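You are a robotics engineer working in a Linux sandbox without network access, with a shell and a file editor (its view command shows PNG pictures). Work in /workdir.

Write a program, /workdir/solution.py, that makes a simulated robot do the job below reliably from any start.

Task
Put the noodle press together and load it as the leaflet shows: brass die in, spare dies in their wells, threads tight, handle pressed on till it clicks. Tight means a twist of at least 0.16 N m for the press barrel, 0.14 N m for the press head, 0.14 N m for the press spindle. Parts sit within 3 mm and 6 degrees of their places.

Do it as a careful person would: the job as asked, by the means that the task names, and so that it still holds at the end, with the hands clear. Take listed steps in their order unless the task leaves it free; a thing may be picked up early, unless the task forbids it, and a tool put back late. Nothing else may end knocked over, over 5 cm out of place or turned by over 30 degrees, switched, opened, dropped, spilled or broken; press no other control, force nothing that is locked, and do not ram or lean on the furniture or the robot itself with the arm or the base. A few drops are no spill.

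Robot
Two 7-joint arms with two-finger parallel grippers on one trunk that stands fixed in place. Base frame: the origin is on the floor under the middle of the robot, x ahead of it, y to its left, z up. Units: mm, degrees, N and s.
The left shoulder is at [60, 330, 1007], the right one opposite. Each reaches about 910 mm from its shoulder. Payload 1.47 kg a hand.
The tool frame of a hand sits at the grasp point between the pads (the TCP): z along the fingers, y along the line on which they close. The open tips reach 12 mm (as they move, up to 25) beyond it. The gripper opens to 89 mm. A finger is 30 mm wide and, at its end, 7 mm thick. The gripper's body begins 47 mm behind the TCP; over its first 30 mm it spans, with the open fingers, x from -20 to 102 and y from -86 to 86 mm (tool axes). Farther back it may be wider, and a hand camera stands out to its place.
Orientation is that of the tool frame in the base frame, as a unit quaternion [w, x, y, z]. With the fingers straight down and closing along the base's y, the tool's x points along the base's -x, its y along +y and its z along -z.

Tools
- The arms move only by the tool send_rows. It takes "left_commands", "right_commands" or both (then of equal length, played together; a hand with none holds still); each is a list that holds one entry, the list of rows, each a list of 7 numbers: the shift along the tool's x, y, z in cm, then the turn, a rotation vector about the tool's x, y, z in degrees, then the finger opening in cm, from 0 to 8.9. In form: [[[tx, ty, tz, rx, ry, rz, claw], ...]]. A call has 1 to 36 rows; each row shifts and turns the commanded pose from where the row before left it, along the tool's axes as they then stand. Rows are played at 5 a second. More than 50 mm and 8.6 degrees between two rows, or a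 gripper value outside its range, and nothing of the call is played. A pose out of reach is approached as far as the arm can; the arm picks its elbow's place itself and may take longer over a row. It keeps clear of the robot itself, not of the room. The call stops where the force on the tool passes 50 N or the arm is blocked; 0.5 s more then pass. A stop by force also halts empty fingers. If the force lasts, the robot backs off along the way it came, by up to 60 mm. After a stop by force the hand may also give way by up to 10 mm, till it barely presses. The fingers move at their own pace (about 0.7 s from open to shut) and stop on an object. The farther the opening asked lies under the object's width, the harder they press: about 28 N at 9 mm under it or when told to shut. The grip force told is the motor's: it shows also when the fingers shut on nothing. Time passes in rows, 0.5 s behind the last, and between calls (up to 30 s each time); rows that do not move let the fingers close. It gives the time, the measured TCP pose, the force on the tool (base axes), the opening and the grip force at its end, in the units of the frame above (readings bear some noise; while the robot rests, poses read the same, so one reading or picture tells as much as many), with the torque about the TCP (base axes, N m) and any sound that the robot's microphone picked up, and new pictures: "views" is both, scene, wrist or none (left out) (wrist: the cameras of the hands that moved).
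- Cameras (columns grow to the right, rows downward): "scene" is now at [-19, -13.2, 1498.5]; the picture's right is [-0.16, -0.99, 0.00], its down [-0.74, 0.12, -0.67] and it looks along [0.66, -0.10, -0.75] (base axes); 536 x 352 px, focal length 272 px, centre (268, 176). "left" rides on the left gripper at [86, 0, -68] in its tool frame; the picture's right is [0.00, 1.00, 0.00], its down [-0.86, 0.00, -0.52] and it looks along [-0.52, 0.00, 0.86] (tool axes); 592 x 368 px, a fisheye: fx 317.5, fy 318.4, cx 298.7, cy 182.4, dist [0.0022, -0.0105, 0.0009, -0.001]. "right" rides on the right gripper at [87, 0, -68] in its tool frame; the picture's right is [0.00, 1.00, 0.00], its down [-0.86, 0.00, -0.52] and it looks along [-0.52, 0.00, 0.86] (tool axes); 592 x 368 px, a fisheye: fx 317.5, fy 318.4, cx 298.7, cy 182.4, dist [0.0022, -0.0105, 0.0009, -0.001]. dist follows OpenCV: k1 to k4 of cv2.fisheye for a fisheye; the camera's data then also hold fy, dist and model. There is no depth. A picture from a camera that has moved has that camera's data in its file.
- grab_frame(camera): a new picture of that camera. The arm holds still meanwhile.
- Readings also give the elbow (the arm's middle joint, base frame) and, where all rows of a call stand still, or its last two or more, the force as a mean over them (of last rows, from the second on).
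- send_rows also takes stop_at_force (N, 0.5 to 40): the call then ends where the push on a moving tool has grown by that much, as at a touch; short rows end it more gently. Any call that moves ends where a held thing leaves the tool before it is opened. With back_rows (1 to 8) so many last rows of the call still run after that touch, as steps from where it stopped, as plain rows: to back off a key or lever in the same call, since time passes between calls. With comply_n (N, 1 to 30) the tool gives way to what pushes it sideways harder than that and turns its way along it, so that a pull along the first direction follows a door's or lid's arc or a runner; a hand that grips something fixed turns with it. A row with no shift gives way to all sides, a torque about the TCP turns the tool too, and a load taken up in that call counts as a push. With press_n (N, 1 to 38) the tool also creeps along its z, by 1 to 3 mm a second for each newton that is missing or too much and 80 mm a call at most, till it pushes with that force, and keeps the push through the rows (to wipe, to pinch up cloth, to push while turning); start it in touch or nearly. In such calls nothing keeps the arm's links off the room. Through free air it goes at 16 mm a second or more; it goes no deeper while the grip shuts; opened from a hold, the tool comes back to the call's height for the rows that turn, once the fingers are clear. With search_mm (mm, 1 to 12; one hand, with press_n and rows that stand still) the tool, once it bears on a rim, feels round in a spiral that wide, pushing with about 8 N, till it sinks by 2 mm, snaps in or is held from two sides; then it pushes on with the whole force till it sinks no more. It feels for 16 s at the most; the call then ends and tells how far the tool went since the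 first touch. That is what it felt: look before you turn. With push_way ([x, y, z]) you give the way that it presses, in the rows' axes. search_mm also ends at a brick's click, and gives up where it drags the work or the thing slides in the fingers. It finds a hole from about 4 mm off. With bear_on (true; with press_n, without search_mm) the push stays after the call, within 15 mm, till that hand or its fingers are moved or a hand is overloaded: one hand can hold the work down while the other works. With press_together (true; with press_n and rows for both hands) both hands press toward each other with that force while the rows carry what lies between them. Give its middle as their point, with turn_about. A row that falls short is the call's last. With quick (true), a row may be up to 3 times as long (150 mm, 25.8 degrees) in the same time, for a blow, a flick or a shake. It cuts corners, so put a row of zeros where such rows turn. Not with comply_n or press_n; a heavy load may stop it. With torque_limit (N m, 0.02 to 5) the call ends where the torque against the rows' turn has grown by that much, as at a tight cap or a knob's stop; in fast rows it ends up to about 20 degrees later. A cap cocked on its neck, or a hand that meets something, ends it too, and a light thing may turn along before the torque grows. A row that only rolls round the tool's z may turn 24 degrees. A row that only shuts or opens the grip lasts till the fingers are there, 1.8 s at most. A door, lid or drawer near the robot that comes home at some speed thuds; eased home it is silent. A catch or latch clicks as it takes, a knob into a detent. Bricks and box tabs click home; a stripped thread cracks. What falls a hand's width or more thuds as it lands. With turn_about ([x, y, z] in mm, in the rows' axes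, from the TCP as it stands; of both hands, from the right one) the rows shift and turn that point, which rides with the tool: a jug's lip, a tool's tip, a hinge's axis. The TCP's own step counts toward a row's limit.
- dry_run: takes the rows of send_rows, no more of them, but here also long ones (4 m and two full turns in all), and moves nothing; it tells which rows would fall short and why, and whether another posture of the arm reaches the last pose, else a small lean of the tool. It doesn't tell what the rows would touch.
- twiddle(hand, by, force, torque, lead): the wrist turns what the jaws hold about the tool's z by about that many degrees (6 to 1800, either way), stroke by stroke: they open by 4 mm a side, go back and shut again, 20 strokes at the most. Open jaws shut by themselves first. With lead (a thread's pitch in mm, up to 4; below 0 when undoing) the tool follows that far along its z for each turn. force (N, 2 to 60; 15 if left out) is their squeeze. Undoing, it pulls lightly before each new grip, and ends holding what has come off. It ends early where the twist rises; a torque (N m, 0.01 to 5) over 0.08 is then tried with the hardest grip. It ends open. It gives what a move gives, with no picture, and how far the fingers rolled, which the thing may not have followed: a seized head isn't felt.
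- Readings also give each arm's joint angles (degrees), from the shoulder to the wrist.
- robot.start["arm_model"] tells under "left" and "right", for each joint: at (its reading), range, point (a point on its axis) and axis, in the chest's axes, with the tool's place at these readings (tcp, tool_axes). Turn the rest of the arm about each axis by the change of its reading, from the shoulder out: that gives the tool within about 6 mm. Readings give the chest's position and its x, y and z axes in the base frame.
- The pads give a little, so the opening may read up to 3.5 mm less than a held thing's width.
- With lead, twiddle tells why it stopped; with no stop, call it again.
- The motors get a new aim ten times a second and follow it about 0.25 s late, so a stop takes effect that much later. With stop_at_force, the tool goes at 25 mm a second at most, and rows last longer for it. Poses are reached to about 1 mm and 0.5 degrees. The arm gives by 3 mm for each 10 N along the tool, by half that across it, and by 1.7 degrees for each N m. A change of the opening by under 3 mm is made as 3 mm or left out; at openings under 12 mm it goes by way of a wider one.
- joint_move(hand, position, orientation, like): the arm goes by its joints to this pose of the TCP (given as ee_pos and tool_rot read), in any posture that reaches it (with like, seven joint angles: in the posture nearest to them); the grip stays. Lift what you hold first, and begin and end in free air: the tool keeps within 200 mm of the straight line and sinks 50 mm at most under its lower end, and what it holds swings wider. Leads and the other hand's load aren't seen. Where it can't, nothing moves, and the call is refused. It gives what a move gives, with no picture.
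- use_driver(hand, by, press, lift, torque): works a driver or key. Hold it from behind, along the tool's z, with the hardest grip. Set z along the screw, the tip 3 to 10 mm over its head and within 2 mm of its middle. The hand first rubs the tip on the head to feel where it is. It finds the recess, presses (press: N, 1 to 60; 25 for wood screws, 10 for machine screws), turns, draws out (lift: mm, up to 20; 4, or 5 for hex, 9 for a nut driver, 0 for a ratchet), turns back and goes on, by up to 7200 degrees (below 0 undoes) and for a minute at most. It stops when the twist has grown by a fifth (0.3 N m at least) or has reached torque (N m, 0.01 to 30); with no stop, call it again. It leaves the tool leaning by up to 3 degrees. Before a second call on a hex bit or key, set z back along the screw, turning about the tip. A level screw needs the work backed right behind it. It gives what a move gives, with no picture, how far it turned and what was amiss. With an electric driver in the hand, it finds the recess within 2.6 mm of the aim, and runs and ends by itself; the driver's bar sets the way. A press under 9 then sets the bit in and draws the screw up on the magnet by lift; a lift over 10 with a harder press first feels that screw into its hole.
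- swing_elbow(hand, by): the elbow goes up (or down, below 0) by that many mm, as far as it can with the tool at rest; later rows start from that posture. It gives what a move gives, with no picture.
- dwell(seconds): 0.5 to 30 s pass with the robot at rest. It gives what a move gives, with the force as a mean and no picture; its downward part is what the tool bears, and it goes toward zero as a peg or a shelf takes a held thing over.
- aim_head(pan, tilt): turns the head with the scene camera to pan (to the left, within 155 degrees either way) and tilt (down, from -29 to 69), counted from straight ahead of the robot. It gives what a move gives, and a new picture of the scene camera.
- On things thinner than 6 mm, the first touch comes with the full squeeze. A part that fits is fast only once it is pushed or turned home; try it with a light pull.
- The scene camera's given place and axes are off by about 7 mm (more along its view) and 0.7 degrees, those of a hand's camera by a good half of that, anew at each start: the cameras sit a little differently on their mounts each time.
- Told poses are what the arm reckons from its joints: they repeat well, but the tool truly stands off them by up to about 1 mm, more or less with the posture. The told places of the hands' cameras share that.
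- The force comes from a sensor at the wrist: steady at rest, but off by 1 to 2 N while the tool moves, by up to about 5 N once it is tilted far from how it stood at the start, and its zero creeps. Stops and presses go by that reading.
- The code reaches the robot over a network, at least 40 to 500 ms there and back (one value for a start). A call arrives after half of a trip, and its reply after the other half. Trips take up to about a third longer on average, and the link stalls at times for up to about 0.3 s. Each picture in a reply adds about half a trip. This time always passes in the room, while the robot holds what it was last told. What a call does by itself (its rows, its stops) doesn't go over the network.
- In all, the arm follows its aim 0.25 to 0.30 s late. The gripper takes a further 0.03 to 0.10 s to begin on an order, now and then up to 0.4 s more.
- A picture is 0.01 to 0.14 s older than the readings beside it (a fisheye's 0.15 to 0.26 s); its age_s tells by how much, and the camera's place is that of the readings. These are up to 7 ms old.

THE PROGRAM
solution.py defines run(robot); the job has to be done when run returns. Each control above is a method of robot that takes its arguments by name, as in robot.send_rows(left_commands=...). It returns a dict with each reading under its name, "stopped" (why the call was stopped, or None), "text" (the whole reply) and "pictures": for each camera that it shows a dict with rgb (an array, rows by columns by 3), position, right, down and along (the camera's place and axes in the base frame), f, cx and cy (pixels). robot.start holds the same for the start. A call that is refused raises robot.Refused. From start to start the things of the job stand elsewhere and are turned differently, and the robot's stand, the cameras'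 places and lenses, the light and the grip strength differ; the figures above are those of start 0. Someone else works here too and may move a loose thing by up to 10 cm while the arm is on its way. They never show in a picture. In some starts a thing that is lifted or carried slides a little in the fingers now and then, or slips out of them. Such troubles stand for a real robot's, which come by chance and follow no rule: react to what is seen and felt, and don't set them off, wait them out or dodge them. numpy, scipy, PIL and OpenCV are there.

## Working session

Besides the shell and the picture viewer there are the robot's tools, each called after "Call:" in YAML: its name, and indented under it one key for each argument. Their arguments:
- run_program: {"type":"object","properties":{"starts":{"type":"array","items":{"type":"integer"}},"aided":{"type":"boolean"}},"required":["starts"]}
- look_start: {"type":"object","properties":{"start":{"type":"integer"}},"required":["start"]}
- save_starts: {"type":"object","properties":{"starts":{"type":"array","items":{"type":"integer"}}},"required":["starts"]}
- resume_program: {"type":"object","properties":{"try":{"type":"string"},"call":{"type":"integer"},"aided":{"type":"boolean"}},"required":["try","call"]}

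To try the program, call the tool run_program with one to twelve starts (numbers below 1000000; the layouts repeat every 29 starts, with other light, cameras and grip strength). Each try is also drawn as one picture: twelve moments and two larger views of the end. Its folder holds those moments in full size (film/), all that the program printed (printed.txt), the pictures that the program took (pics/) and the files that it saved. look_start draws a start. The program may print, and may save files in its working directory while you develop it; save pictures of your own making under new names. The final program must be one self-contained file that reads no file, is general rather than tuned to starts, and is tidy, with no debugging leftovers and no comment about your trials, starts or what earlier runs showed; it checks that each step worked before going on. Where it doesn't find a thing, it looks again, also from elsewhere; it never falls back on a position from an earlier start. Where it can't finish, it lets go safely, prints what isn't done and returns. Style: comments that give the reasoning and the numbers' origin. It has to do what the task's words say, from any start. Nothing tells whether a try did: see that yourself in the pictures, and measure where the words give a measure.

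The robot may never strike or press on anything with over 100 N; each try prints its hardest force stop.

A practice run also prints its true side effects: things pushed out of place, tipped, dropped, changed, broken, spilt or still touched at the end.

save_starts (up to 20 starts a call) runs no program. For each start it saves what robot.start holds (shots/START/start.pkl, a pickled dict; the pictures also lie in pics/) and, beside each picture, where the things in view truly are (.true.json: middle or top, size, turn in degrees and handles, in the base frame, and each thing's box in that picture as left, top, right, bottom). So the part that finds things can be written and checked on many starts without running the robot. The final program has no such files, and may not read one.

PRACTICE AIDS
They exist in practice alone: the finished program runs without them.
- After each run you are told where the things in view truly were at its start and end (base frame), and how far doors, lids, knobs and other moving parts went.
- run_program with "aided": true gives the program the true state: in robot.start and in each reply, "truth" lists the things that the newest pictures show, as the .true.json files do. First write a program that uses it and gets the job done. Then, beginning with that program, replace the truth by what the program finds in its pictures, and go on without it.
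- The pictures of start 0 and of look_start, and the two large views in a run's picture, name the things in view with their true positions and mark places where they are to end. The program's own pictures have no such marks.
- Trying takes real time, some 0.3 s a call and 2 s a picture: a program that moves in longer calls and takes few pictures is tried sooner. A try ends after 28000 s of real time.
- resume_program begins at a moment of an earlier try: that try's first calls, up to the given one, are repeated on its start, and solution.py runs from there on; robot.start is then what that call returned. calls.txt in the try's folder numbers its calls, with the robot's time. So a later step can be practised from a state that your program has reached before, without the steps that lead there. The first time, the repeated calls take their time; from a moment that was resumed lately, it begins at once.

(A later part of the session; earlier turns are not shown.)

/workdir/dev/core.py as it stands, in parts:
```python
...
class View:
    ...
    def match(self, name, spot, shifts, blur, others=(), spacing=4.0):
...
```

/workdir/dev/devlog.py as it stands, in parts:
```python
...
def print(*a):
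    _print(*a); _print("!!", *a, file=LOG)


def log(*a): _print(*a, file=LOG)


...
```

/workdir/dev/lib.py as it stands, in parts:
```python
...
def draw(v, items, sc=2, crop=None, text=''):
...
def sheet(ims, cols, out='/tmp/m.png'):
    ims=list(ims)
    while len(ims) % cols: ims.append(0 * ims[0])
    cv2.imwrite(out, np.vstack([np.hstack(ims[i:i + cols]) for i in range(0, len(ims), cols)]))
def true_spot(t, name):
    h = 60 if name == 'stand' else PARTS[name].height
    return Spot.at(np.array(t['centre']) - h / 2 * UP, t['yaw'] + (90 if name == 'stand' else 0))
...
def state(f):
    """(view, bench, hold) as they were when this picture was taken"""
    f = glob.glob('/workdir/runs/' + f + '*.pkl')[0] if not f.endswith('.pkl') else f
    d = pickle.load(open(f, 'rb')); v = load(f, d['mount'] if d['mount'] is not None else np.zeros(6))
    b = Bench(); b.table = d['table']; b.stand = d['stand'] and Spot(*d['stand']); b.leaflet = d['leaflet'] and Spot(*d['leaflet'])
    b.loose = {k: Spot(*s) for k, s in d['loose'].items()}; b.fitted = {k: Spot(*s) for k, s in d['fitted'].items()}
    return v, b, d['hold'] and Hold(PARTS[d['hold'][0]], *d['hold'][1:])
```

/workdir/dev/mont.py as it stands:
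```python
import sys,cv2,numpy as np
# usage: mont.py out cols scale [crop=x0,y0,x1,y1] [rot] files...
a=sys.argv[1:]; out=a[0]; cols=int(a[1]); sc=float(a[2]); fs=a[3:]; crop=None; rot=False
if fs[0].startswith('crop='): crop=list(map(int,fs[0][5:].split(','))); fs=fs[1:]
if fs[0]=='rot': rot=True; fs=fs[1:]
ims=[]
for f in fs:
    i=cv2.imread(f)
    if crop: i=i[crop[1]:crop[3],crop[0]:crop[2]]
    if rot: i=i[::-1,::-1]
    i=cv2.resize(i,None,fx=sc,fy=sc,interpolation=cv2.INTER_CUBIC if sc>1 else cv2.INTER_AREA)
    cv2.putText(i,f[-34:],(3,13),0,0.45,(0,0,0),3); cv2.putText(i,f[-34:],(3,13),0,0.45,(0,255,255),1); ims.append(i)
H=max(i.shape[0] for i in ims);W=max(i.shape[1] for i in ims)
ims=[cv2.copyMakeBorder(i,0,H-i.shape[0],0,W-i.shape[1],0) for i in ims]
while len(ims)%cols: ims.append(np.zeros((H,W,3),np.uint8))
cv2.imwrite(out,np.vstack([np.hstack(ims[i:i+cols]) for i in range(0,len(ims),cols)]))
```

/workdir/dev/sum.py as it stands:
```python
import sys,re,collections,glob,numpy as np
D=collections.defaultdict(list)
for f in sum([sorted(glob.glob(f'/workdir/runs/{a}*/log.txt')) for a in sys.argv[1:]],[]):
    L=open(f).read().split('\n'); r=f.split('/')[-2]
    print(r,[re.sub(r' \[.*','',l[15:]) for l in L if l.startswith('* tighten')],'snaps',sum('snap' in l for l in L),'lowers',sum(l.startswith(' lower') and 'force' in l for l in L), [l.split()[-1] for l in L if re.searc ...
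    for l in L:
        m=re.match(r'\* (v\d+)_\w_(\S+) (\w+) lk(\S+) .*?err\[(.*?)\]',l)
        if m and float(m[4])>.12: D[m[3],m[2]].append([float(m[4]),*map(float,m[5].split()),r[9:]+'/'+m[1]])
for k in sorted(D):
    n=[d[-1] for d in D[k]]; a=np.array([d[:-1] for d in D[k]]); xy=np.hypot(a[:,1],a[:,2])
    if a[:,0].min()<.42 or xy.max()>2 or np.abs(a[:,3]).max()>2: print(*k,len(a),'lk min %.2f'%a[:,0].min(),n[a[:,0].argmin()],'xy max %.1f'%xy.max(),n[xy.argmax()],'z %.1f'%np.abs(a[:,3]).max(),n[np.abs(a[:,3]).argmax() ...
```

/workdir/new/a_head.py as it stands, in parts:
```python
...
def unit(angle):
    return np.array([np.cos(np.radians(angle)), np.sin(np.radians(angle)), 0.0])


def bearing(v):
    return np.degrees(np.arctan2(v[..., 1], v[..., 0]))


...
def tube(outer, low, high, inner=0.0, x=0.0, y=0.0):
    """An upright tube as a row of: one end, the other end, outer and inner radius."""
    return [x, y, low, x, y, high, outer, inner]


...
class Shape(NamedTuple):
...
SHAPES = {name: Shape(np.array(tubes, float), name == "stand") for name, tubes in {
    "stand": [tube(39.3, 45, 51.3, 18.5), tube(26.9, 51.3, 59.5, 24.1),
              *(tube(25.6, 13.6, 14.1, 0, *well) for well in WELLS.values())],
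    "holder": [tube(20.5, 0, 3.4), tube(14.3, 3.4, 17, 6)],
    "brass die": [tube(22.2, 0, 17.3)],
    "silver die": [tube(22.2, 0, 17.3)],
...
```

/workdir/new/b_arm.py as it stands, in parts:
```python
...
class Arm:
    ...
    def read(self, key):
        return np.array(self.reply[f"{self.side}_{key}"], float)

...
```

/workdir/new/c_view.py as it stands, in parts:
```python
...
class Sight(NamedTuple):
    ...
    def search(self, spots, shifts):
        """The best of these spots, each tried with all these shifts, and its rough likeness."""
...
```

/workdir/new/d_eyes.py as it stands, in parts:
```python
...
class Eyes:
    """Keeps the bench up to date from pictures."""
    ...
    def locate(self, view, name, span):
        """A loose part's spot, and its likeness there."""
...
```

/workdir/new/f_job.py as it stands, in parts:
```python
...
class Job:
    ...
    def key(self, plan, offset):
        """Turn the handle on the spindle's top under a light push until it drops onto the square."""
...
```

```bash
cd /workdir; python3 dev/sum.py 032; grep -n -A14 "plan piston" runs/032_start13/log.txt | cut -c1-220 | head -30; echo; grep -n -A60 "plan piston" runs/032_start20/log.txt | grep -v "-     " | cut -c1-200 | head -40; echo;  grep -n -A32 "plan black" runs/032_start20/log.txt | cut -c1-220
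```

```text
032_start10 ['0.03 barrel 0.277', '0.03 head 0.238', '-0.02 spindle 0.230', '-0.02 spindle 0.230'] snaps 1 lowers 6 []
032_start11 ['0.16 barrel 0.273', '0.16 head 0.096', '0.01 head 0.254', '-0.09 spindle 0.192', '-0.04 spindle 0.226', '-0.15 spindle 0.226'] snaps 1 lowers 6 []
032_start12 ['0.01 barrel 0.111', '-0.05 barrel 0.271', '-0.02 head 0.228', '0.02 spindle 0.250', '0.02 spindle 0.250'] snaps 1 lowers 6 []
032_start13 ['0.00 barrel 0.264'] snaps 0 lowers 3 ['thud']
032_start14 ['0.04 barrel 0.271', '-0.04 head 0.250', '-0.01 spindle 0.242', '-0.01 spindle 0.242'] snaps 1 lowers 16 []
032_start15 ['-0.03 barrel 0.283', '-0.05 head 0.274', '-0.03 spindle 0.231', '-0.04 spindle 0.231'] snaps 1 lowers 7 []
032_start16 ['0.01 barrel 0.000', '-0.03 barrel 0.260', '-0.01 head 0.229', '-0.01 spindle 0.241', '-0.02 spindle 0.241'] snaps 1 lowers 6 []
032_start17 ['0.01 barrel 0.281', '-0.04 head 0.228', '0.04 spindle 0.239', '0.06 spindle 0.239'] snaps 1 lowers 6 []
032_start19 ['-0.03 barrel 0.271', '-0.02 head 0.231', '-0.01 spindle 0.238', '-0.01 spindle 0.238'] snaps 1 lowers 17 []
032_start20 ['0.00 barrel 0.281', '0.01 head 0.231', '-0.03 spindle 0.156', '-0.03 spindle 0.269'] snaps 1 lowers 9 []
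032_start22 ['-0.01 barrel 0.261', '0.01 head 0.242', '-0.01 spindle 0.221', '-0.00 spindle 0.267'] snaps 1 lowers 6 []
032_start23 ['-0.01 barrel 0.262', '-0.03 head 0.231', '0.02 spindle 0.231', '0.00 spindle 0.231'] snaps 1 lowers 10 []
locate pick_black_die 40 lk min 0.32 20/v085 xy max 4.3 19/v068 z 0.4 10/v056
locate pick_dough 36 lk min 0.26 19/v033 xy max 2.4 14/v033 z 0.4 10/v031
locate pick_handle 33 lk min 0.41 14/v053 xy max 1.9 10/v051 z 0.4 10/v051
locate pick_silver_die 36 lk min 0.47 16/v064 xy max 3.1 14/v063 z 0.4 10/v073
refit fetch_black_die 13 lk min 0.49 14/v059 xy max 2.7 22/v059 z 0.4 10/v070
refit regard_black_die 27 lk min 0.58 13/v107 xy max 2.4 10/v066 z 0.4 10/v055
refit regard_silver_die 24 lk min 0.53 20/v088 xy max 2.4 19/v076 z 0.4 10/v072
slide fetch_barrel 12 lk min 0.48 22/v029 xy max 1.1 10/v029 z 2.4 23/v039
slide fetch_black_die 13 lk min 0.36 19/v069 xy max 4.6 19/v069 z 2.0 20/v086
slide fetch_dough 12 lk min 0.16 22/v034 xy max 1.6 10/v034 z 3.2 22/v034
slide fetch_handle 11 lk min 0.36 14/v054 xy max 1.5 19/v064 z 2.1 15/v054
slide fetch_silver_die 12 lk min 0.55 23/v075 xy max 3.3 15/v065 z 1.8 23/v075
129:* plan piston right lean10 tilt0 take0 foot[-8.6  0.0 35.9] put[726.4 -60.8 904.9] h22 l10 sw0 real363
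130-* v036_r_pick_piston locate lk0.83 err[0.1 0.2 0.1]
131-* v037_r_pick_piston locate lk0.75 err[0.4 0.3 0.1]
132- pick<fetch t330 r n1 h0 l10 d[ 0.1 -0.1  0.2] F[ 0.0  0.1 -0.3] Tz0.01 g63.2/0  
133- pick<fetch t331 r n4 h0 l10 d[-0.2  0.2 -0.3] F[-0.1  0.1 -0.2] Tz0.01 g63.2/0  
134- pick<fetch t333 r n0 h0 l10 d[0.0 0.1 0.3] F[-0.1  0.1 -0.2] Tz0.01 g45.6/28  
135-* v038_r_pick_piston locate lk0.58 err[0.2 0.8 0.1]
136- pick<fetch t335 r n3 h0 l10 d[ 0.5 -0.2  0.3] F[ 0.0  0.1 -0.6] Tz0.00 g45.6/28 foot22.3  
137-!! Trouble: the piston is not in the right hand.
138- free_hand t341 r n0 h20 l10 d[ 0.0 -0.1  0.0] F[ 0.1  0.1 -0.3] Tz0.00 g12.0/0  thud
139- free_hand t343 r n5 h20 l11 d[ 0.1 -0.0 -0.0] F[ 0.0  0.2 -0.3] Tz0.00 g12.0/0  
140-   TRUTH MOVED piston [662.0, -376.0, 747.0] [440.0, 77.0, 12.0] 180
141-* v046_l_survey_ survey stand [725.0 -61.9 735.1] err[1.0 0.1 0.1] leaflet [ 907.0 -138.0  735.1]
142-     handle [ 763.1 -249.9  735.1] t0 err[0.1 0.1 0.1] tilt 0/0 way 76/-104.0
143-     holder [ 765.4 -365.4  735.1] t0 


480:* plan black die left lean-19 tilt0 take110 foot[11.4  0.0 29.1] put[692.3  21.6 779.5] h104 l-19 sw0 real1346
481-   TRUTH MOVED handle [732.0, -98.0, 984.0] [707.0, -46.0, 947.0] 0
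482-* v076_l_regard_black_die refit lk0.58 err[ 0.8 -1.1  0.3]
483-* v077_l_pick_black_die locate lk0.81 err[ 0.4 -1.2  0.3]
484-* v078_l_pick_black_die locate lk0.78 err[ 0.2 -0.7  0.3]
485- pick<fetch t1029 l n1 h110 l-19 d[-0.3  0.2  1.3] F[-0.7  0.4 -0.3] Tz0.02 g60.4/0  
486- pick<fetch t1031 l n5 h110 l-19 d[ 0.2  0.3 -0.6] F[-0.9  0.8 -0.1] Tz0.03 g60.4/0  
487- pick<fetch t1032 l n1 h110 l-19 d[ 0.3 -0.9 -0.5] F[-0.6  0.9  0.0] Tz0.01 g60.4/0  
488- pick<fetch t1033 l n1 h110 l-19 d[0.2 0.5 0.9] F[-1.0  0.8 -0.3] Tz0.04 g60.4/0  
489- pick<fetch t1035 l n0 h110 l-19 d[-0.1  0.2  1.0] F[-1.1  0.4 -0.1] Tz0.04 g46.0/28  
490-* v079_l_pick_black_die locate lk0.56 err[ 0.3 -1.0  0.3]
491- pick<fetch t1037 l n3 h110 l-19 d[-0.5  0.2 -0.2] F[-0.8  0.7 -0.8] Tz0.04 g46.0/28 foot21.8  
492-* v080_l_fetch_black_die slide lk0.44 by[0.0 0.0 0.0] err[ 0.5 -0.9  0.7]
493-* v080_l_fetch_black_die refit lk0.52 err[ 0.6 -1.5  0.3]
494- fetch<set_in t1042 l n1 h104 l-19 d[ 0.3 -0.1  0.9] F[-1.0  0.7 -0.6] Tz0.04 g46.0/27 foot37.4  
495- lower<set_in t1044 l n2 h104 l-20 d[ 0.1 -0.7 -0.1] F[-0.8  0.9 -0.6] Tz0.04 g46.0/28 foot21.5  
496- lower<set_in t1045 l n1 h104 l-19 d[ 0.3  0.5 -0.1] F[-0.9  0.5 -0.7] Tz0.04 g46.0/29 foot21.4  
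497- lower<set_in t1046 l n1 h104 l-19 d[ 0.2  0.3 -0.1] F[-0.4  0.3 -1.1] Tz0.01 g46.0/28 foot21.4  
498- lower<set_in t1048 l n8 h104 l-19 d[0.0 0.0 0.0] F[-1.2  0.3  0.4] Tz0.06 g46.0/28 foot13.1  the force on the tool changed by as much as was a 
499- let_go<set_in t1050 l n0 h104 l-19 d[0.0 0.0 0.0] F[-1.0  0.4  0.1] Tz0.05 g57.8/0 foot13.1  
500- let_go<set_in t1051 l n3 h104 l-19 d[0.1 0.4 0.2] F[-0.7  0.6 -0.2] Tz0.03 g57.8/0  
501-* v081_l_regard_black_die refit lk0.59 err[ 0.8 -0.9  0.3]
502-* v081_l_regard_black_die seated False lk0.72 true [690.0, 23.0, 757.0] 0 stand [707.0, -46.0, 765.0]
503:* plan black die left lean-19 tilt0 take110 foot[11.4  0.0 29.1] put[691.9  20.8 779.5] h104 l-19 sw0 real1392
504-* v082_l_regard_black_die refit lk0.60 err[ 0.8 -1.0  0.3]
505-* v083_l_pick_black_die locate lk0.68 err[ 1.0 -1.5  0.3]
506-* v084_l_pick_black_die locate lk0.57 err[ 0.8 -0.7  0.3]
507- pick<fetch t1069 l n1 h110 l-19 d[0.6 0.4 0.4] F[-0.9  0.7 -0.4] Tz0.04 g60.8/0  
508- pick<fetch t1071 l n4 h110 l-19 d[-0.1 -0.5  0.2] F[-0.7  0.5 -0.3] Tz0.03 g60.8/0  
509- pick<fetch t1072 l n0 h110 l-19 d[0.4 0.2 1.0] F[-1.0  0.8  1.9] Tz0.01 g45.6/28  
510-* v085_l_pick_black_die locate lk0.32 err[ 1.5 -3.6  0.3]
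511- pick<fetch t1074 l n3 h110 l-19 d[-0.5 -0.1 -1.1] F[-1.1  0.7 -0.6] Tz0.04 g45.6/28 foot33.8  
512-* v086_l_fetch_black_die slide lk0.36 by[0.8 0.0 2.3] err[ 1.6 -3.6 -2.0]
513-* v086_l_fetch_black_die refit lk0.53 err[ 0.6 -1.6  0.3]
514- fetch<set_in t1078 l n1 h104 l-20 d[ 0.2 -0.7 -0.1] F[-0.8  0.5 -0.5] Tz0.04 g45.6/28 foot36.4  
515- lower<set_in t1079 l n2 h104 l-19 d[0.0 0.7 0.5] F[-0.9  0.3 -0.7] Tz0.05 g45.6/28 foot22.0  
516- lower<set_in t1080 l n1 h104 l-20 d[-0.2 -0.8 -0.7] F[-0.8  0.1 -0.2] Tz0.04 g45.6/28 foot20.8  
517- lower<set_in t1082 l n1 h104 l-19 d[-0.0  0.5  0.5] F[-1.1  0.3 -0.8] Tz0.04 g45.6/28 foot22.0  
518- lower<set_in t1084 l n8 h104 l-19 d[0.0 0.0 0.0] F[-0.8  0.3  0.2] Tz0.04 g45.6/28 foot15.8  the force on the tool changed by as much as was a 
519- lower<set_in t1085 l n2 h104 l-19 d[ 0.1  0.3 -0.5] F[-1.3  0.5 -0.7] Tz0.05 g45.6/28 foot21.0  
520- lower<set_in t1086 l n1 h104 l-19 d[-0.9  0.7  0.1] F[-1.2  0.8 -0.6] Tz0.06 g45.6/28 foot21.6  
521- lower<set_in t1088 l n1 h104 l-20 d[ 0.3 -0.5  0.3] F[-1.3  0.4 -0.7] Tz0.07 g45.6/27 foot21.8  
522- lower<set_in t1089 l n1 h104 l-19 d[0.5 0.5 0.5] F[-0.7  0.4 -1.1] Tz0.02 g45.6/28 foot22.0  
523- lower<set_in t1091 l n8 h104 l-19 d[0.0 0.0 0.0] F[-1.0  0.5 -0.2] Tz0.05 g45.6/28 foot15.4  the force on the tool changed by as much as was a 
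524- let_go<set_in t1092 l n0 h104 l-19 d[-0.1  0.0  0.0] F[-1.1  0.5 -0.2] Tz0.05 g58.5/0 foot15.4  
525- let_go<set_in t1094 l n2 h104 l-19 d[-0.2  0.1  0.1] F[-1.1  0.7 -0.0] Tz0.04 g58.5/0  
526-* v087_l_regard_black_die refit lk0.59 err[ 1.0 -0.9  0.3]
527-* v087_l_regard_black_die seated True lk0.72 true [691.0, 25.0, 760.0] 7 stand [707.0, -46.0, 765.0]
528-* plan silver die right lean-19 tilt0 take260 foot[11.4  0.0 29.1] put[ 700.8 -116.1  779.5] h-96 l-19 sw0 real1437
529-* v088_r_regard_silver_die refit lk0.53 err[1.3 0.3 0.3]
530-* v089_r_pick_silver_die locate lk0.57 err[ 0.7 -1.2  0.3]
531-* v090_r_pick_silver_die locate lk0.53 err[ 0.0 -1.3  0.3]
532- pick<fetch t1116 r n1 h-100 l-19 d[0.5 0.7 0.3] F[-0.3 -0.2  0.2] Tz-0.04 g63.1/0  
533- pick<fetch t1118 r n5 h-100 l-19 d[ 0.2 -0.4 -0.3] F[-0.4 -0.4  0.5] Tz-0.03 g63.1/0  
534- pick<fetch t1119 r n1 h-100 l-19 d[-0.7  0.5 -0.2] F[-0.3 -0.1  0.2] Tz-0.03 g63.1/0  
535- pick<fetch t1120 r n1 h-100 l-19 d[ 0.6 -0.8 -0.3] F[-0.5 -0.1  0.3] Tz-0.04 g63.1/0  grep: invalid option -- ' '
Usage: grep [OPTION]... PATTERNS [FILE]...
Try 'grep --help' for more information.
```

View /workdir/runs/032_start20/film.png

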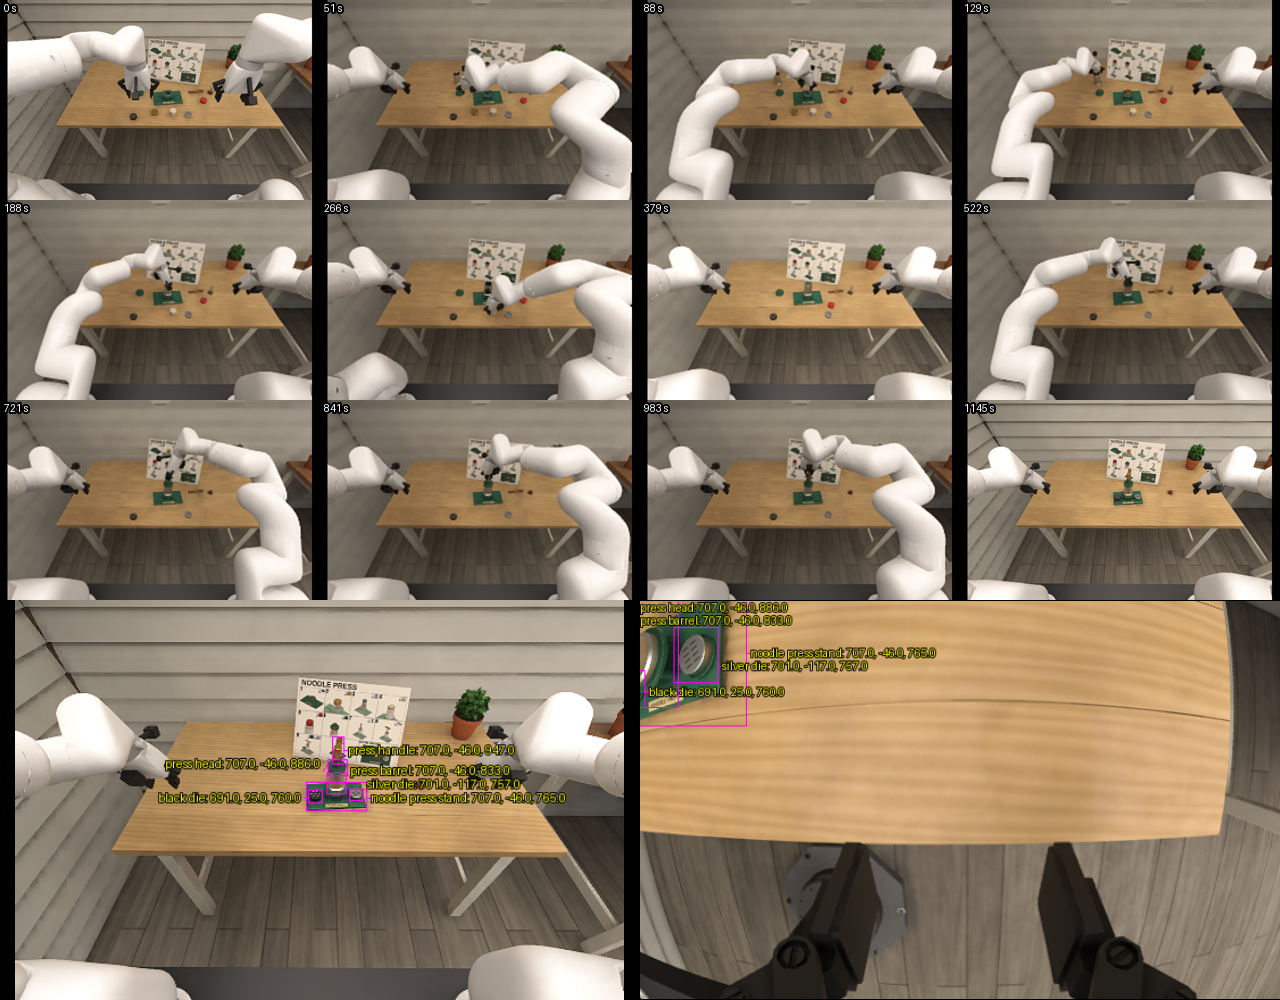

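```bash
cd /workdir; cat > dev/errs.py <<'E'
import sys,re,glob,numpy as np,collections
D=collections.defaultdict(list)
for f in sum([sorted(glob.glob(f'/workdir/runs/{a}*/log.txt')) for a in sys.argv[1:]],[]):
    L=[l for l in open(f).read().split('\n')]; r=f.split('/')[-2][9:]; k=0
    for l in L:
        if l.startswith('* plan'): k=0; m=re.search(r'lean(\S+)',l); lean=int(m[1]) if m else 0
        m=re.match(r'\* (v\d+)_\w_(\w+?)_(\S+) (locate|slide) lk(\S+) .*?err\[(.*?)\]',l)
        if m and float(m[5])>.15:
            e=np.array(list(map(float,m[6].split()))); 
            D[m[3],k if m[4]=='locate' else 3].append([np.hypot(*e[:2]),e[2],lean,r+'/'+m[1]]); k+=1
for n in sorted({k[0] for k in D}):
    print(n.ljust(11),' | '.join('rms %.1f max %.1f (%s l%d)'%(np.sqrt(np.mean([d[0]**2 for d in D[n,k]])),*[max(D[n,k])[i] for i in (0,3,2)]) for k in range(4)))
    print('            z:',[(d[1],d[3]) for d in D[n,3] if abs(d[1])>1.2])
E
python3 dev/errs.py 03; for s in 14 19 23; do echo $s; grep -E "^\* plan|^ lower.*force|seated" runs/032_start$s/log.txt | sed -E 's/ (d\[|foot\[|put).*(foot[0-9.]+ ).*/ \2/' | cut -c1-110 | tail -22; done
```

```text
barrel      rms 0.8 max 1.4 (10/v026 l16) | rms 0.8 max 1.4 (10/v027 l16) | rms 0.8 max 1.4 (10/v028 l16) | rms 0.7 max 1.2 (5/v029 l22)
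            z: [(np.float64(2.4), '23/v039')]
black_die   rms 1.3 max 2.6 (8/v137 l-31) | rms 1.2 max 2.3 (14/v057 l-25) | rms 1.8 max 4.3 (19/v068 l-19) | rms 1.8 max 4.6 (19/v069 l-19)
            z: [(np.float64(-2.0), '20/v086')]
brass_die   rms 0.9 max 1.7 (2/v021 l10) | rms 0.9 max 1.9 (23/v022 l13) | rms 0.8 max 1.7 (23/v023 l13) | rms 0.7 max 1.5 (10/v024 l10)
            z: []
dough       rms 3.5 max 14.5 (18/v126 l19) | rms 1.4 max 4.9 (18/v095 l13) | rms 1.8 max 2.6 (21/v033 l19) | rms 0.9 max 1.9 (21/v034 l19)
            z: [(np.float64(-3.3), '21/v034'), (np.float64(2.2), '1/v034'), (np.float64(3.2), '22/v034')]
handle      rms 1.1 max 2.3 (5/v051 l22) | rms 1.0 max 1.6 (2/v052 l10) | rms 0.9 max 1.6 (10/v053 l16) | rms 1.0 max 2.0 (2/v054 l10)
            z: [(np.float64(1.5), '7/v064'), (np.float64(-2.1), '15/v054')]
head        rms 0.8 max 1.5 (10/v041 l19) | rms 0.8 max 1.6 (10/v042 l19) | rms 0.7 max 1.5 (10/v043 l19) | rms 0.7 max 1.3 (22/v044 l22)
            z: [(np.float64(-2.0), '21/v055')]
piston      rms 1.0 max 2.0 (2/v036 l10) | rms 0.9 max 1.7 (2/v037 l10) | rms 0.8 max 1.8 (2/v038 l10) | rms 0.8 max 1.4 (10/v039 l10)
            z: []
silver_die  rms 1.2 max 2.9 (2/v062 l-19) | rms 1.7 max 3.3 (2/v063 l-19) | rms 1.9 max 3.0 (15/v064 l-19) | rms 2.0 max 4.1 (2/v065 l-19)
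            z: [(np.float64(1.3), '20/v092'), (np.float64(1.8), '23/v075')]
spindle     rms 1.0 max 1.9 (2/v046 l10) | rms 0.9 max 1.7 (3/v047 l13) | rms 0.8 max 1.7 (3/v048 l13) | rms 0.8 max 1.6 (2/v049 l10)
            z: [(np.float64(1.7), '8/v069')]
14
 lower<engage t330 l n9 h19 l16 foot139.5 
* plan head left lean16 tilt0 take0 foot[-13.3   0.0  41.2] put[688.4 -42.3 917.1] h19 l16 sw100 real415
* plan spindle right lean10 tilt0 take0 foot[-10.3   0.0  66.6] put[686.6 -43.3 960.3] h85 l10 sw120 real535
 lower<engage t469 r n13 h85 l10 foot158.2 
* plan spindle right lean10 tilt0 take0 foot[-10.3   0.0  66.6] put[685.8 -45.0 960.3] h85 l10 sw120 real583
* plan handle right lean16 tilt0 take-30 foot[-8.3  0.0 30.0] put[686.0 -44.1 968.9] h80 l16 sw110 real865
 lower<key t733 r n14 h80 l16 foot212.9 
 lower<key t779 r n14 h80 l16 foot213.2 
 lower<key t825 r n14 h80 l16 foot212.1 
 lower<key t869 r n14 h80 l16 foot212.8 
 lower<key t914 r n14 h79 l16 foot212.8 
 lower<key t960 r n14 h79 l16 foot212.1 
 lower<key t1000 r n14 h80 l16 foot212.0 
* plan black die left lean-25 tilt0 take100 foot[13.8  0.0 28.8] put[689.2  26.3 779.7] h88 l-25 sw0 real1471
 lower<set_in t1061 l n8 h88 l-25 foot16.8 
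 lower<set_in t1066 l n8 h88 l-25 foot17.8 
 lower<set_in t1072 l n8 h87 l-25 foot18.0 
 lower<set_in t1079 l n8 h88 l-25 foot14.2 
* v060_l_regard_black_die seated True lk0.76 true [689.0, 29.0, 757.0] 0 stand [686.0, -43.0, 765.0]
* plan silver die right lean-25 tilt0 take230 foot[13.8  0.0 28.8] put[ 660.4 -108.6  779.7] h-113 l-25 sw0 re
 lower<set_in t1121 r n8 h-113 l-25 foot12.8 
* v066_r_regard_silver_die seated True lk0.83 true [660.0, -110.0, 757.0] 0 stand [686.0, -43.0, 765.0]
19
* plan spindle right lean10 tilt0 take0 foot[-10.3   0.0  66.6] put[684.4 -53.2 960.3] h84 l10 sw120 real533
 lower<engage t499 r n12 h84 l10 foot158.1 
* plan spindle right lean10 tilt0 take0 foot[-10.3   0.0  66.6] put[684.0 -53.3 960.3] h84 l10 sw120 real575
* plan handle right lean10 tilt0 take180 foot[-5.2  0.0 29.7] put[684.1 -51.5 968.0] h79 l10 sw110 real848
 lower<key t760 r n14 h79 l10 foot213.0 
 lower<key t806 r n14 h79 l10 foot213.2 
* plan black die left lean-19 tilt0 take90 foot[11.4  0.0 29.1] put[701.2  15.9 779.1] h76 l-19 sw0 real1040
 lower<set_in t887 l n8 h77 l-19 foot18.0 
 lower<set_in t894 l n8 h77 l-19 foot18.1 
 lower<set_in t900 l n8 h76 l-19 foot17.9 
 lower<set_in t907 l n8 h77 l-19 foot17.8 
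 lower<set_in t911 l n8 h76 l-19 foot17.6 
 lower<set_in t917 l n8 h77 l-19 foot18.1 
 lower<set_in t923 l n8 h76 l-19 foot17.8 
 lower<set_in t927 l n8 h76 l-19 foot18.0 
 lower<set_in t934 l n8 h76 l-19 foot17.7 
 lower<set_in t940 l n8 h76 l-19 foot17.6 
 lower<set_in t946 l n8 h76 l-19 foot14.8 
* v070_l_regard_black_die seated True lk0.72 true [701.0, 18.0, 757.0] 0 stand [685.0, -52.0, 765.0]
* plan silver die right lean-19 tilt0 take220 foot[11.4  0.0 29.1] put[ 646.8 -110.1  779.1] h-123 l-19 sw0 re
 lower<set_in t986 r n8 h-123 l-19 foot13.7 
* v076_r_regard_silver_die seated True lk0.85 true [645.0, -111.0, 757.0] 0 stand [685.0, -52.0, 765.0]
23
* plan dough right lean10 tilt0 take20 foot[-7.8  0.0 49.5] put[713.5 -48.0 906.5] h23 l10 sw0 real332
* v045_r_regard_dough seated True lk0.59 true [714.0, -50.0, 827.0] 0 stand [714.0, -48.0, 765.0]
* plan piston right lean10 tilt0 take350 foot[-8.6  0.0 35.9] put[715.8 -47.0 905.2] h23 l10 sw0 real362
* v050_r_regard_piston seated True lk0.77 true [714.0, -48.0, 861.0] 0 stand [714.0, -48.0, 765.0]
* plan head left lean22 tilt0 take340 foot[-16.1   0.0  40.9] put[713.5 -47.8 918.3] h10 l22 sw80 real392
 lower<engage t378 l n9 h10 l22 foot139.4 
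* plan head left lean22 tilt0 take0 foot[-16.1   0.0  40.9] put[714.1 -47.8 918.3] h10 l22 sw80 real434
* plan spindle right lean16 tilt0 take0 foot[-17.1   0.0  66.3] put[713.5 -49.5 961.8] h73 l16 sw100 real550
 lower<engage t521 r n12 h73 l16 foot157.9 
* plan spindle right lean16 tilt0 take0 foot[-17.1   0.0  66.3] put[713.2 -49.5 961.8] h73 l16 sw100 real596
* plan handle right lean19 tilt0 take180 foot[-10.3   0.0  29.8] put[713.8 -47.8 969.9] h78 l19 sw110 real879
 lower<key t806 r n14 h78 l19 foot212.1 
* plan black die left lean-19 tilt0 take130 foot[11.4  0.0 29.1] put[687.5  16.7 779.6] h113 l-19 sw0 real982
 lower<set_in t888 l n8 h113 l-19 foot14.2 
* v070_l_regard_black_die seated True lk0.73 true [686.0, 19.0, 757.0] 0 stand [714.0, -48.0, 765.0]
* plan silver die right lean-19 tilt0 take260 foot[11.4  0.0 29.1] put[ 718.4 -117.0  779.6] h-87 l-19 sw0 rea
 lower<set_in t928 r n8 h-87 l-19 foot18.0 
 lower<set_in t932 r n8 h-88 l-19 foot18.9 
 lower<set_in t938 r n8 h-87 l-20 foot19.6 
 lower<set_in t945 r n8 h-87 l-19 foot18.0 
 lower<set_in t952 r n8 h-88 l-20 foot15.2 
* v076_r_regard_silver_die seated True lk0.85 true [718.0, -118.0, 757.0] 0 stand [714.0, -48.0, 765.0]
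```

```bash
cd /workdir; for f in runs/03[12]*/log.txt; do echo $f $(grep -c "^ lower<key.*force" $f) $(grep -E "fetch_handle" $f | sed -E 's/.*(slide|refit) lk(\S+).*err(\[[^]]*\]).*/\1 \2 \3/'); done; grep -A22 "fetch_handle refit" runs/032_start14/log.txt | cut -c1-170; cat > /tmp/a.py <<'E'
import sys; sys.path.insert(0,'/workdir/dev')
from lib import *
ims=[]
for f,n in [('032_start19/v067','black die'),('032_start19/v068','black die'),('032_start20/v085','black die'),('031_start2/v063','silver die'),('031_start2/v064','silver die'),('032_start15/v064','silver die')]:
    v,b,h=state(f); E=Eyes(b); s,lk=E.locate(v,n,4); t=true_spot(v.d['known'][n],n)
    ims+=[draw(v,[(n,s)],3,420,f'{lk:.2f} {s.foot-t.foot}'),draw(v,[(n,t)],3,420,'true')]
sheet(ims,4)
E
python3 /tmp/a.py
```

```text
runs/031_start1/log.txt 1 slide 0.57 [-0.3 0.9 0.0] refit 0.53 [ 0.4 -0.3 -0.0]
runs/031_start2/log.txt 1 slide 0.32 [-0.2 2.0 1.1] refit 0.52 [-0.8 1.5 -0.1]
runs/031_start3/log.txt 1 slide 0.59 [ 1.1 -0.8 0.5] refit 0.55 [ 0.3 -1.0 0.6]
runs/031_start5/log.txt 1 slide 0.58 [-0.1 -0.0 -0.5] refit 0.54 [-0.5 -0.5 -0.3]
runs/031_start6/log.txt 1 slide 0.61 [-0.0 0.7 0.2] refit 0.48 [-0.9 0.9 -0.0]
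runs/031_start7/log.txt 1 slide 0.58 [ 0.1 -1.4 1.5] refit 0.51 [-0.1 -0.3 0.2]
runs/031_start8/log.txt 0
runs/031_start9/log.txt 2 slide 0.57 [-0.1 -0.4 -0.2] refit 0.49 [-0.5 -0.3 -0.5]
runs/032_start10/log.txt 1 slide 0.59 [-0.4 1.3 -0.3] refit 0.61 [-0.6 0.4 -0.4]
runs/032_start11/log.txt 1 slide 0.55 [ 0.0 -0.2 0.7] refit 0.46 [-0.4 0.3 0.2]
runs/032_start12/log.txt 1 slide 0.60 [0.1 0.2 0.3] refit 0.58 [0.1 1.0 0.2]
runs/032_start13/log.txt 0
runs/032_start14/log.txt 7 slide 0.36 [-0.3 0.3 0.4] refit 0.51 [-0.1 -1.1 -0.2]
runs/032_start15/log.txt 1 slide 0.63 [ 0.0 -1.1 -2.1] refit 0.45 [-0.3 1.4 -0.2]
runs/032_start16/log.txt 1 slide 0.56 [-0.2 1.4 -0.0] refit 0.51 [-0.4 0.1 0.3]
runs/032_start17/log.txt 1 slide 0.60 [ 0.5 -0.2 -0.2] refit 0.54 [-0.3 0.2 -0.1]
runs/032_start19/log.txt 2 slide 0.61 [-0.4 1.4 0.9] refit 0.56 [-0.8 0.5 -0.1]
runs/032_start20/log.txt 2 slide 0.53 [1.1 0.6 0.9] refit 0.55 [ 1.2 -0.1 0.3]
runs/032_start22/log.txt 1 slide 0.58 [0.3 1.3 0.2] refit 0.55 [-0.6 0.7 -0.1]
runs/032_start23/log.txt 1 slide 0.60 [-0.1 0.3 0.9] refit 0.54 [-0.2 0.3 0.4]
* v054_r_fetch_handle refit lk0.51 err[-0.1 -1.1 -0.2]
 fetch<fit_handle t730 r n4 h79 l16 d[ 0.4 -0.3  0.2] F[0.2 0.2 0.1] Tz-0.02 g25.5/27 foot234.2  
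 lower<key t731 r n2 h79 l16 d[0.2 0.1 0.3] F[-0.1  0.2 -0.0] Tz-0.02 g25.5/28 foot219.3  
 lower<key t733 r n14 h80 l16 d[0.0 0.0 0.0] F[-0.1  0.2  1.4] Tz-0.01 g25.5/28 foot212.9  the force on the tool changed by as much as was a 
 key<fit_handle t734 r n1 h80 l17 d[-0.0 -0.3  2.9] F[0.1 1.6 3.8] Tz0.00 g25.5/28 foot212.8  
 turn<key t736 r n2 h76 l17 d[-0.0  0.1  2.6] F[0.1 1.7 3.7] Tz-0.01 g25.5/28 foot212.5  
 turn<key t737 r n1 h72 l17 d[-0.0  0.1  2.7] F[0.4 1.6 4.1] Tz-0.02 g25.5/28 foot212.6  
 turn<key t738 r n1 h68 l16 d[-0.2  0.3  2.8] F[0.5 1.9 4.0] Tz0.00 g25.5/28 foot212.7  
 turn<key t739 r n1 h64 l17 d[-0.1  0.1  2.7] F[-0.1  2.0  4.4] Tz0.00 g25.5/28 foot212.6  
 turn<key t740 r n1 h60 l17 d[-0.0  0.2  2.6] F[0.8 1.8 3.9] Tz-0.01 g25.5/28 foot212.5  
 turn<key t742 r n1 h56 l17 d[0.3 0.2 2.5] F[-0.2  1.7  4.3] Tz-0.01 g25.5/28 foot212.4  
 turn<key t743 r n1 h52 l17 d[-0.2  0.4  2.6] F[0.1 1.7 4.0] Tz0.00 g25.5/28 foot212.5  
 turn<key t744 r n1 h48 l17 d[-0.1  0.3  2.5] F[0.3 1.5 3.8] Tz0.00 g25.5/28 foot212.4  
 turn<key t745 r n1 h44 l17 d[0.2 0.5 2.4] F[-0.4  1.7  4.4] Tz0.00 g25.5/28 foot212.3  
 turn<key t746 r n1 h40 l17 d[-0.1  0.5  2.3] F[0.1 1.6 3.8] Tz0.00 g25.5/28 foot212.2  
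 turn<key t748 r n1 h36 l17 d[-0.2  0.6  2.3] F[0.3 1.4 3.8] Tz0.00 g25.5/28 foot212.2  
 turn<key t749 r n1 h32 l17 d[-0.0  0.4  2.1] F[1.1 2.1 3.4] Tz0.00 g25.5/28 foot212.0  
 turn<key t750 r n1 h28 l16 d[0.0 0.3 2.1] F[0.2 2.0 3.4] Tz0.00 g25.5/28 foot212.0  
 turn<key t751 r n1 h24 l16 d[-0.2 -0.0  2.2] F[1.1 2.1 3.3] Tz0.00 g25.5/28 foot212.1  
 turn<key t752 r n1 h20 l17 d[-0.7 -0.8  2.2] F[0.3 1.7 3.5] Tz-0.01 g25.5/28 foot212.1  
 turn<key t754 r n1 h16 l17 d[-0.6 -0.8  2.1] F[-0.2  1.1  4.7] Tz0.00 g25.5/28 foot212.0  
 turn<key t755 r n1 h13 l17 d[-0.6 -0.5  2.0] F[-0.1  1.0  3.5] Tz0.01 g25.5/28 foot211.9  
 turn<key t756 r n1 h9 l16 d[-0.4 -0.0  2.0] F[0.1 1.0 3.3] Tz0.00 g25.5/28 foot211.9  
```

View /tmp/m.png

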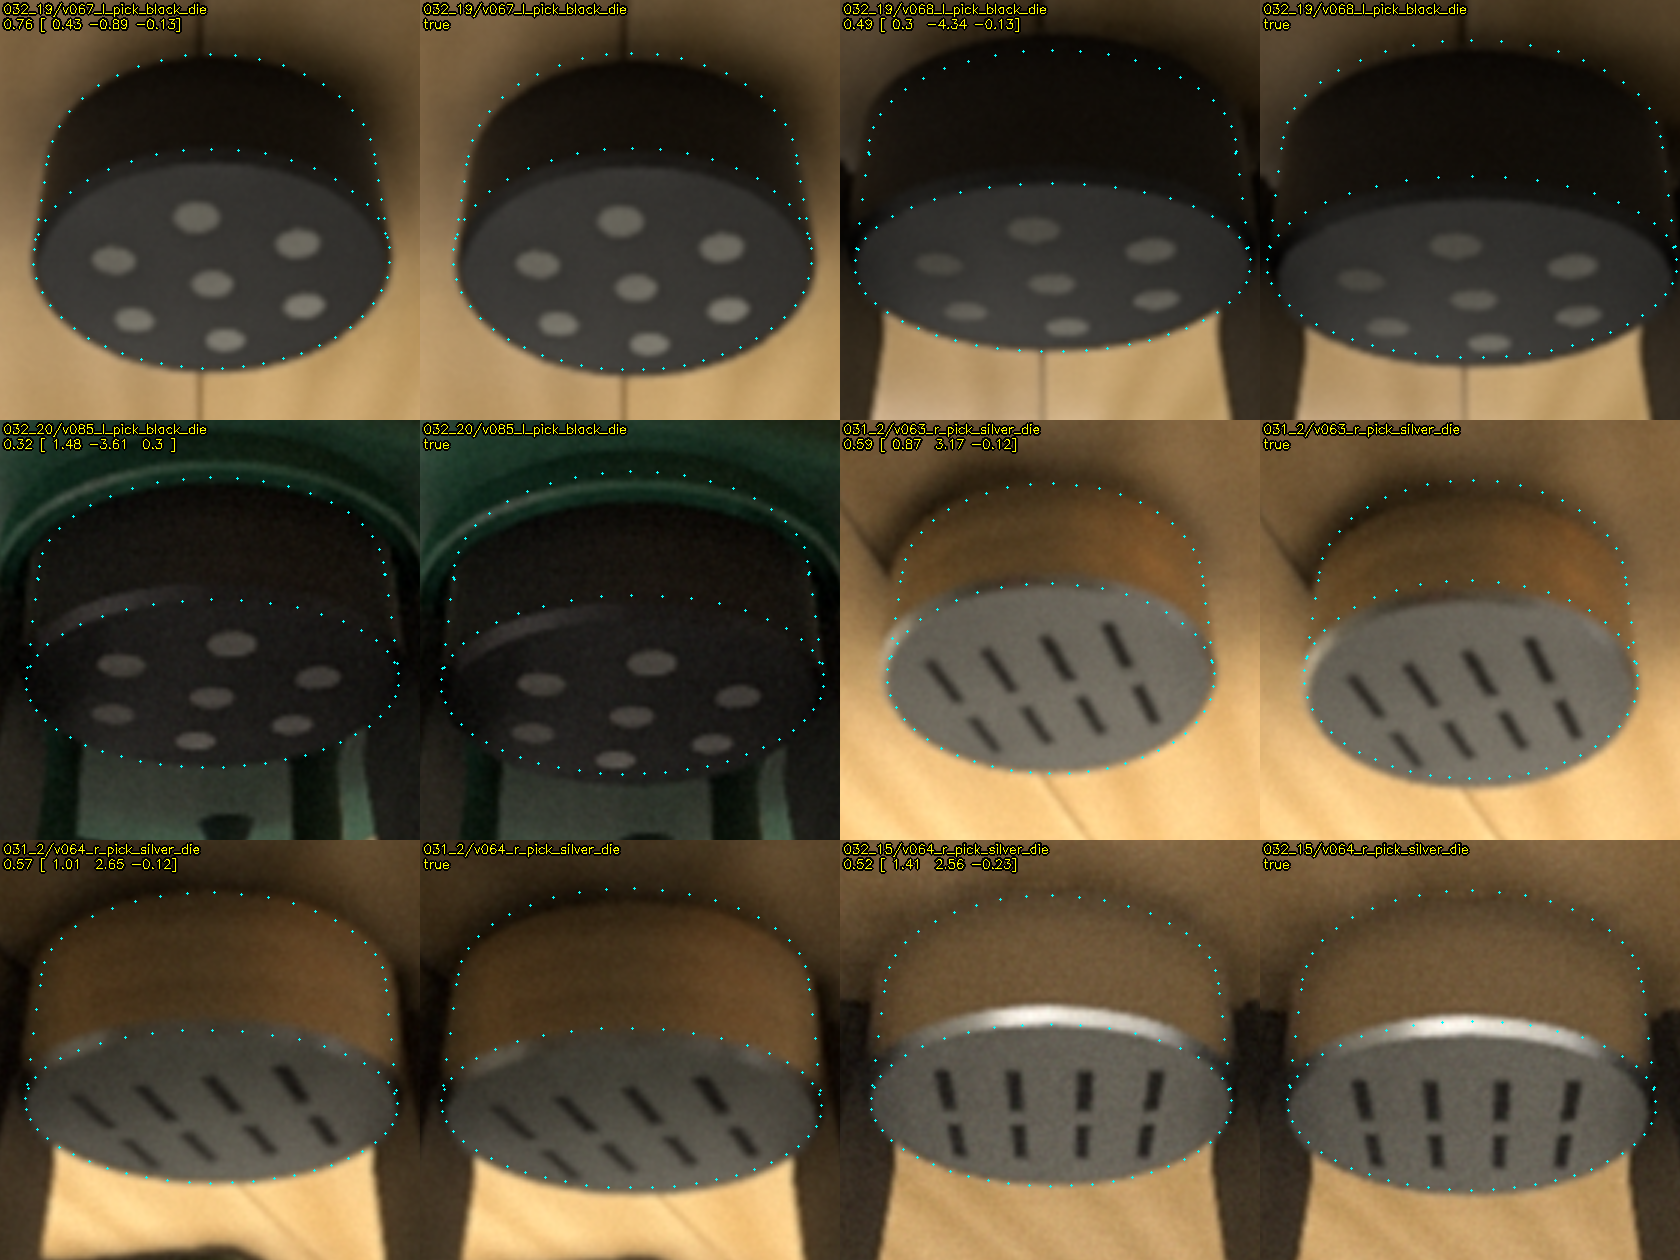

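```bash
cd /workdir; export OMP_NUM_THREADS=1 OPENBLAS_NUM_THREADS=1; cat > dev/t18.py <<'E'
from lib import *
import re
n=sys.argv[1]; D=[]
for f in sorted(glob.glob(f'/workdir/runs/03*/v*pick_{n.replace(" ","_")}.pkl')):
    v,b,h=state(f)
    if n not in b.loose or n not in v.d['truth'] or v.d['truth'][n]['centre'][2]>746: continue
    t=true_spot(v.d['truth'][n],n)
    if np.linalg.norm(t.foot-b.loose[n].foot)>8: continue
    d=t.foot-v.eye; D.append((v,b,t,unit(bearing(d)),np.degrees(np.arctan2(np.hypot(*d[:2]),-d[2]-18))))
ang=np.array([d[4] for d in D]); G=[ang<35,(ang>=35)&(ang<48),(ang>=48)&(ang<58),ang>=58]; print([g.sum() for g in G])
for T in [SHAPES[n].tubes,[tube(22,0,18)],[tube(22.5,0,17.7)],[tube(22.5,1,17.5)],[tube(23,1.5,16.5),tube(21.6,16.5,18)],[tube(23,0,16.5),tube(21.6,16.5,18)],[tube(23,0,17),tube(22,17,18)],[tube(21.6,0,18)]]:
    SHAPES[n]=Shape(np.array(T,float)); R=[]
    for v,b,t,u,a in D:
        s,lk=Eyes(b).locate(v,n,5); e=s.foot-t.foot; R.append((e@u,np.cross(u,e)[2],lk))
    R=np.array(R); print(np.array(T)[:,[6,2,5]].tolist(),' | '.join('%+.1f±%.1f max%.1f lk%.2f'%(R[g,0].mean(),R[g,0].std(),abs(R[g,0]).max(),R[g,2].mean()) for g in G if g.any()))
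E
cd dev; python3 t18.py "black die" > /tmp/o1 & python3 t18.py "silver die" > /tmp/o2; wait; cat /tmp/o1 /tmp/o2; cd ..; grep -A260 "fetch_handle refit" runs/032_start14/log.txt | grep -E "turn<key|lower<key.*force|key<fit" | sed -E 's/.*(turn<key|lower<key|key<fit).* h(\S+) .*Tz(\S+) .*foot(\S+).*/\1 \2:\4/' | awk '{ if($1=="lower<key") printf "\n"; if (NR%3==0 || $1!="turn<key") printf "%s ", $2}'; python3 dev/mont.py /tmp/m.png 2 1 runs/032_start14/v05[1-4]*.png
```

```text
[np.int64(0), np.int64(25), np.int64(23), np.int64(28)]
[[22.7, 0.0, 16.1]] +0.8±0.6 max2.0 lk0.81 | +0.8±0.6 max2.5 lk0.77 | +1.4±1.3 max6.4 lk0.58
[[22.0, 0.0, 18.0]] +0.0±0.6 max1.2 lk0.80 | -0.7±1.1 max2.9 lk0.72 | -0.3±1.5 max3.7 lk0.57
[[22.5, 0.0, 17.7]] +0.3±0.7 max1.5 lk0.80 | -0.6±0.9 max1.9 lk0.71 | -0.0±1.6 max3.4 lk0.54
[[22.5, 1.0, 17.5]] -0.2±0.6 max1.5 lk0.81 | -0.6±0.7 max1.7 lk0.76 | -0.5±0.9 max3.2 lk0.55
[[23.0, 1.5, 16.5], [21.6, 16.5, 18.0]] +0.3±0.6 max1.5 lk0.77 | +0.1±0.6 max1.9 lk0.66 | +0.0±0.8 max1.6 lk0.52
[[23.0, 0.0, 16.5], [21.6, 16.5, 18.0]] +0.5±0.6 max1.8 lk0.77 | +0.4±0.7 max2.3 lk0.65 | +0.4±0.9 max2.2 lk0.50
[[23.0, 0.0, 17.0], [22.0, 17.0, 18.0]] +0.5±0.6 max1.5 lk0.78 | -0.1±0.7 max1.9 lk0.67 | +0.2±1.1 max2.1 lk0.45
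[[21.6, 0.0, 18.0]] -0.2±0.6 max1.3 lk0.79 | -0.5±1.0 max3.3 lk0.70 | -0.7±1.4 max4.7 lk0.59
[np.int64(0), np.int64(24), np.int64(19), np.int64(29)]
[[22.2, 0.0, 17.3]] -0.3±1.0 max2.8 lk0.59 | -1.1±1.2 max3.3 lk0.54 | +0.9±1.6 max3.1 lk0.52
[[22.0, 0.0, 18.0]] -0.7±1.1 max3.4 lk0.58 | -2.2±0.8 max4.1 lk0.54 | -1.3±1.8 max4.1 lk0.51
[[22.5, 0.0, 17.7]] -0.5±0.9 max2.6 lk0.59 | -1.2±0.8 max3.1 lk0.55 | +0.3±1.8 max3.4 lk0.49
[[22.5, 1.0, 17.5]] -0.6±0.8 max2.4 lk0.59 | -1.0±0.9 max2.9 lk0.54 | +0.6±1.3 max2.9 lk0.47
[[23.0, 1.5, 16.5], [21.6, 16.5, 18.0]] +0.1±0.7 max2.6 lk0.63 | +0.2±0.8 max2.7 lk0.54 | +0.0±0.7 max1.8 lk0.52
[[23.0, 0.0, 16.5], [21.6, 16.5, 18.0]] +0.3±0.7 max2.7 lk0.63 | +0.2±0.9 max3.0 lk0.54 | +0.1±0.9 max2.5 lk0.51
[[23.0, 0.0, 17.0], [22.0, 17.0, 18.0]] -0.1±0.9 max2.5 lk0.65 | -0.9±1.0 max2.6 lk0.58 | +1.0±1.5 max3.0 lk0.46
[[21.6, 0.0, 18.0]] -1.1±1.2 max3.9 lk0.56 | -2.5±1.3 max4.5 lk0.49 | -1.4±1.8 max4.6 lk0.51

80:212.9 80:212.8 76:212.5 64:212.6 52:212.5 40:212.2 28:212.0 16:212.0 5:212.0 -7:212.1 -18:212.4 -30:212.6 -30:212.4 
80:213.2 79:212.8 68:212.7 56:212.9 44:213.0 33:212.8 21:212.3 9:211.7 -2:211.8 -14:212.1 -26:212.4 -30:212.8 
80:212.1 80:211.8 72:211.8 60:211.8 48:211.7 36:211.6 24:211.8 13:211.2 1:211.0 -11:211.1 -23:211.3 -31:211.5 
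80:212.8 79:211.6 76:211.5 64:211.7 52:211.9 40:211.8 29:212.3 17:212.4 5:212.4 -7:212.0 -19:211.4 -30:211.9 -31:211.6 
79:212.8 79:212.4 68:212.2 56:212.2 45:212.1 33:212.2 21:212.1 9:212.0 -3:211.7 -15:211.4 -26:211.1 -30:211.4 
79:212.1 79:211.1 72:210.6 60:210.7 48:211.0 36:211.2 25:211.3 13:211.3 1:211.1 -11:209.9 -11:209.9 
80:212.0 80:210.4 72:202.1 
```

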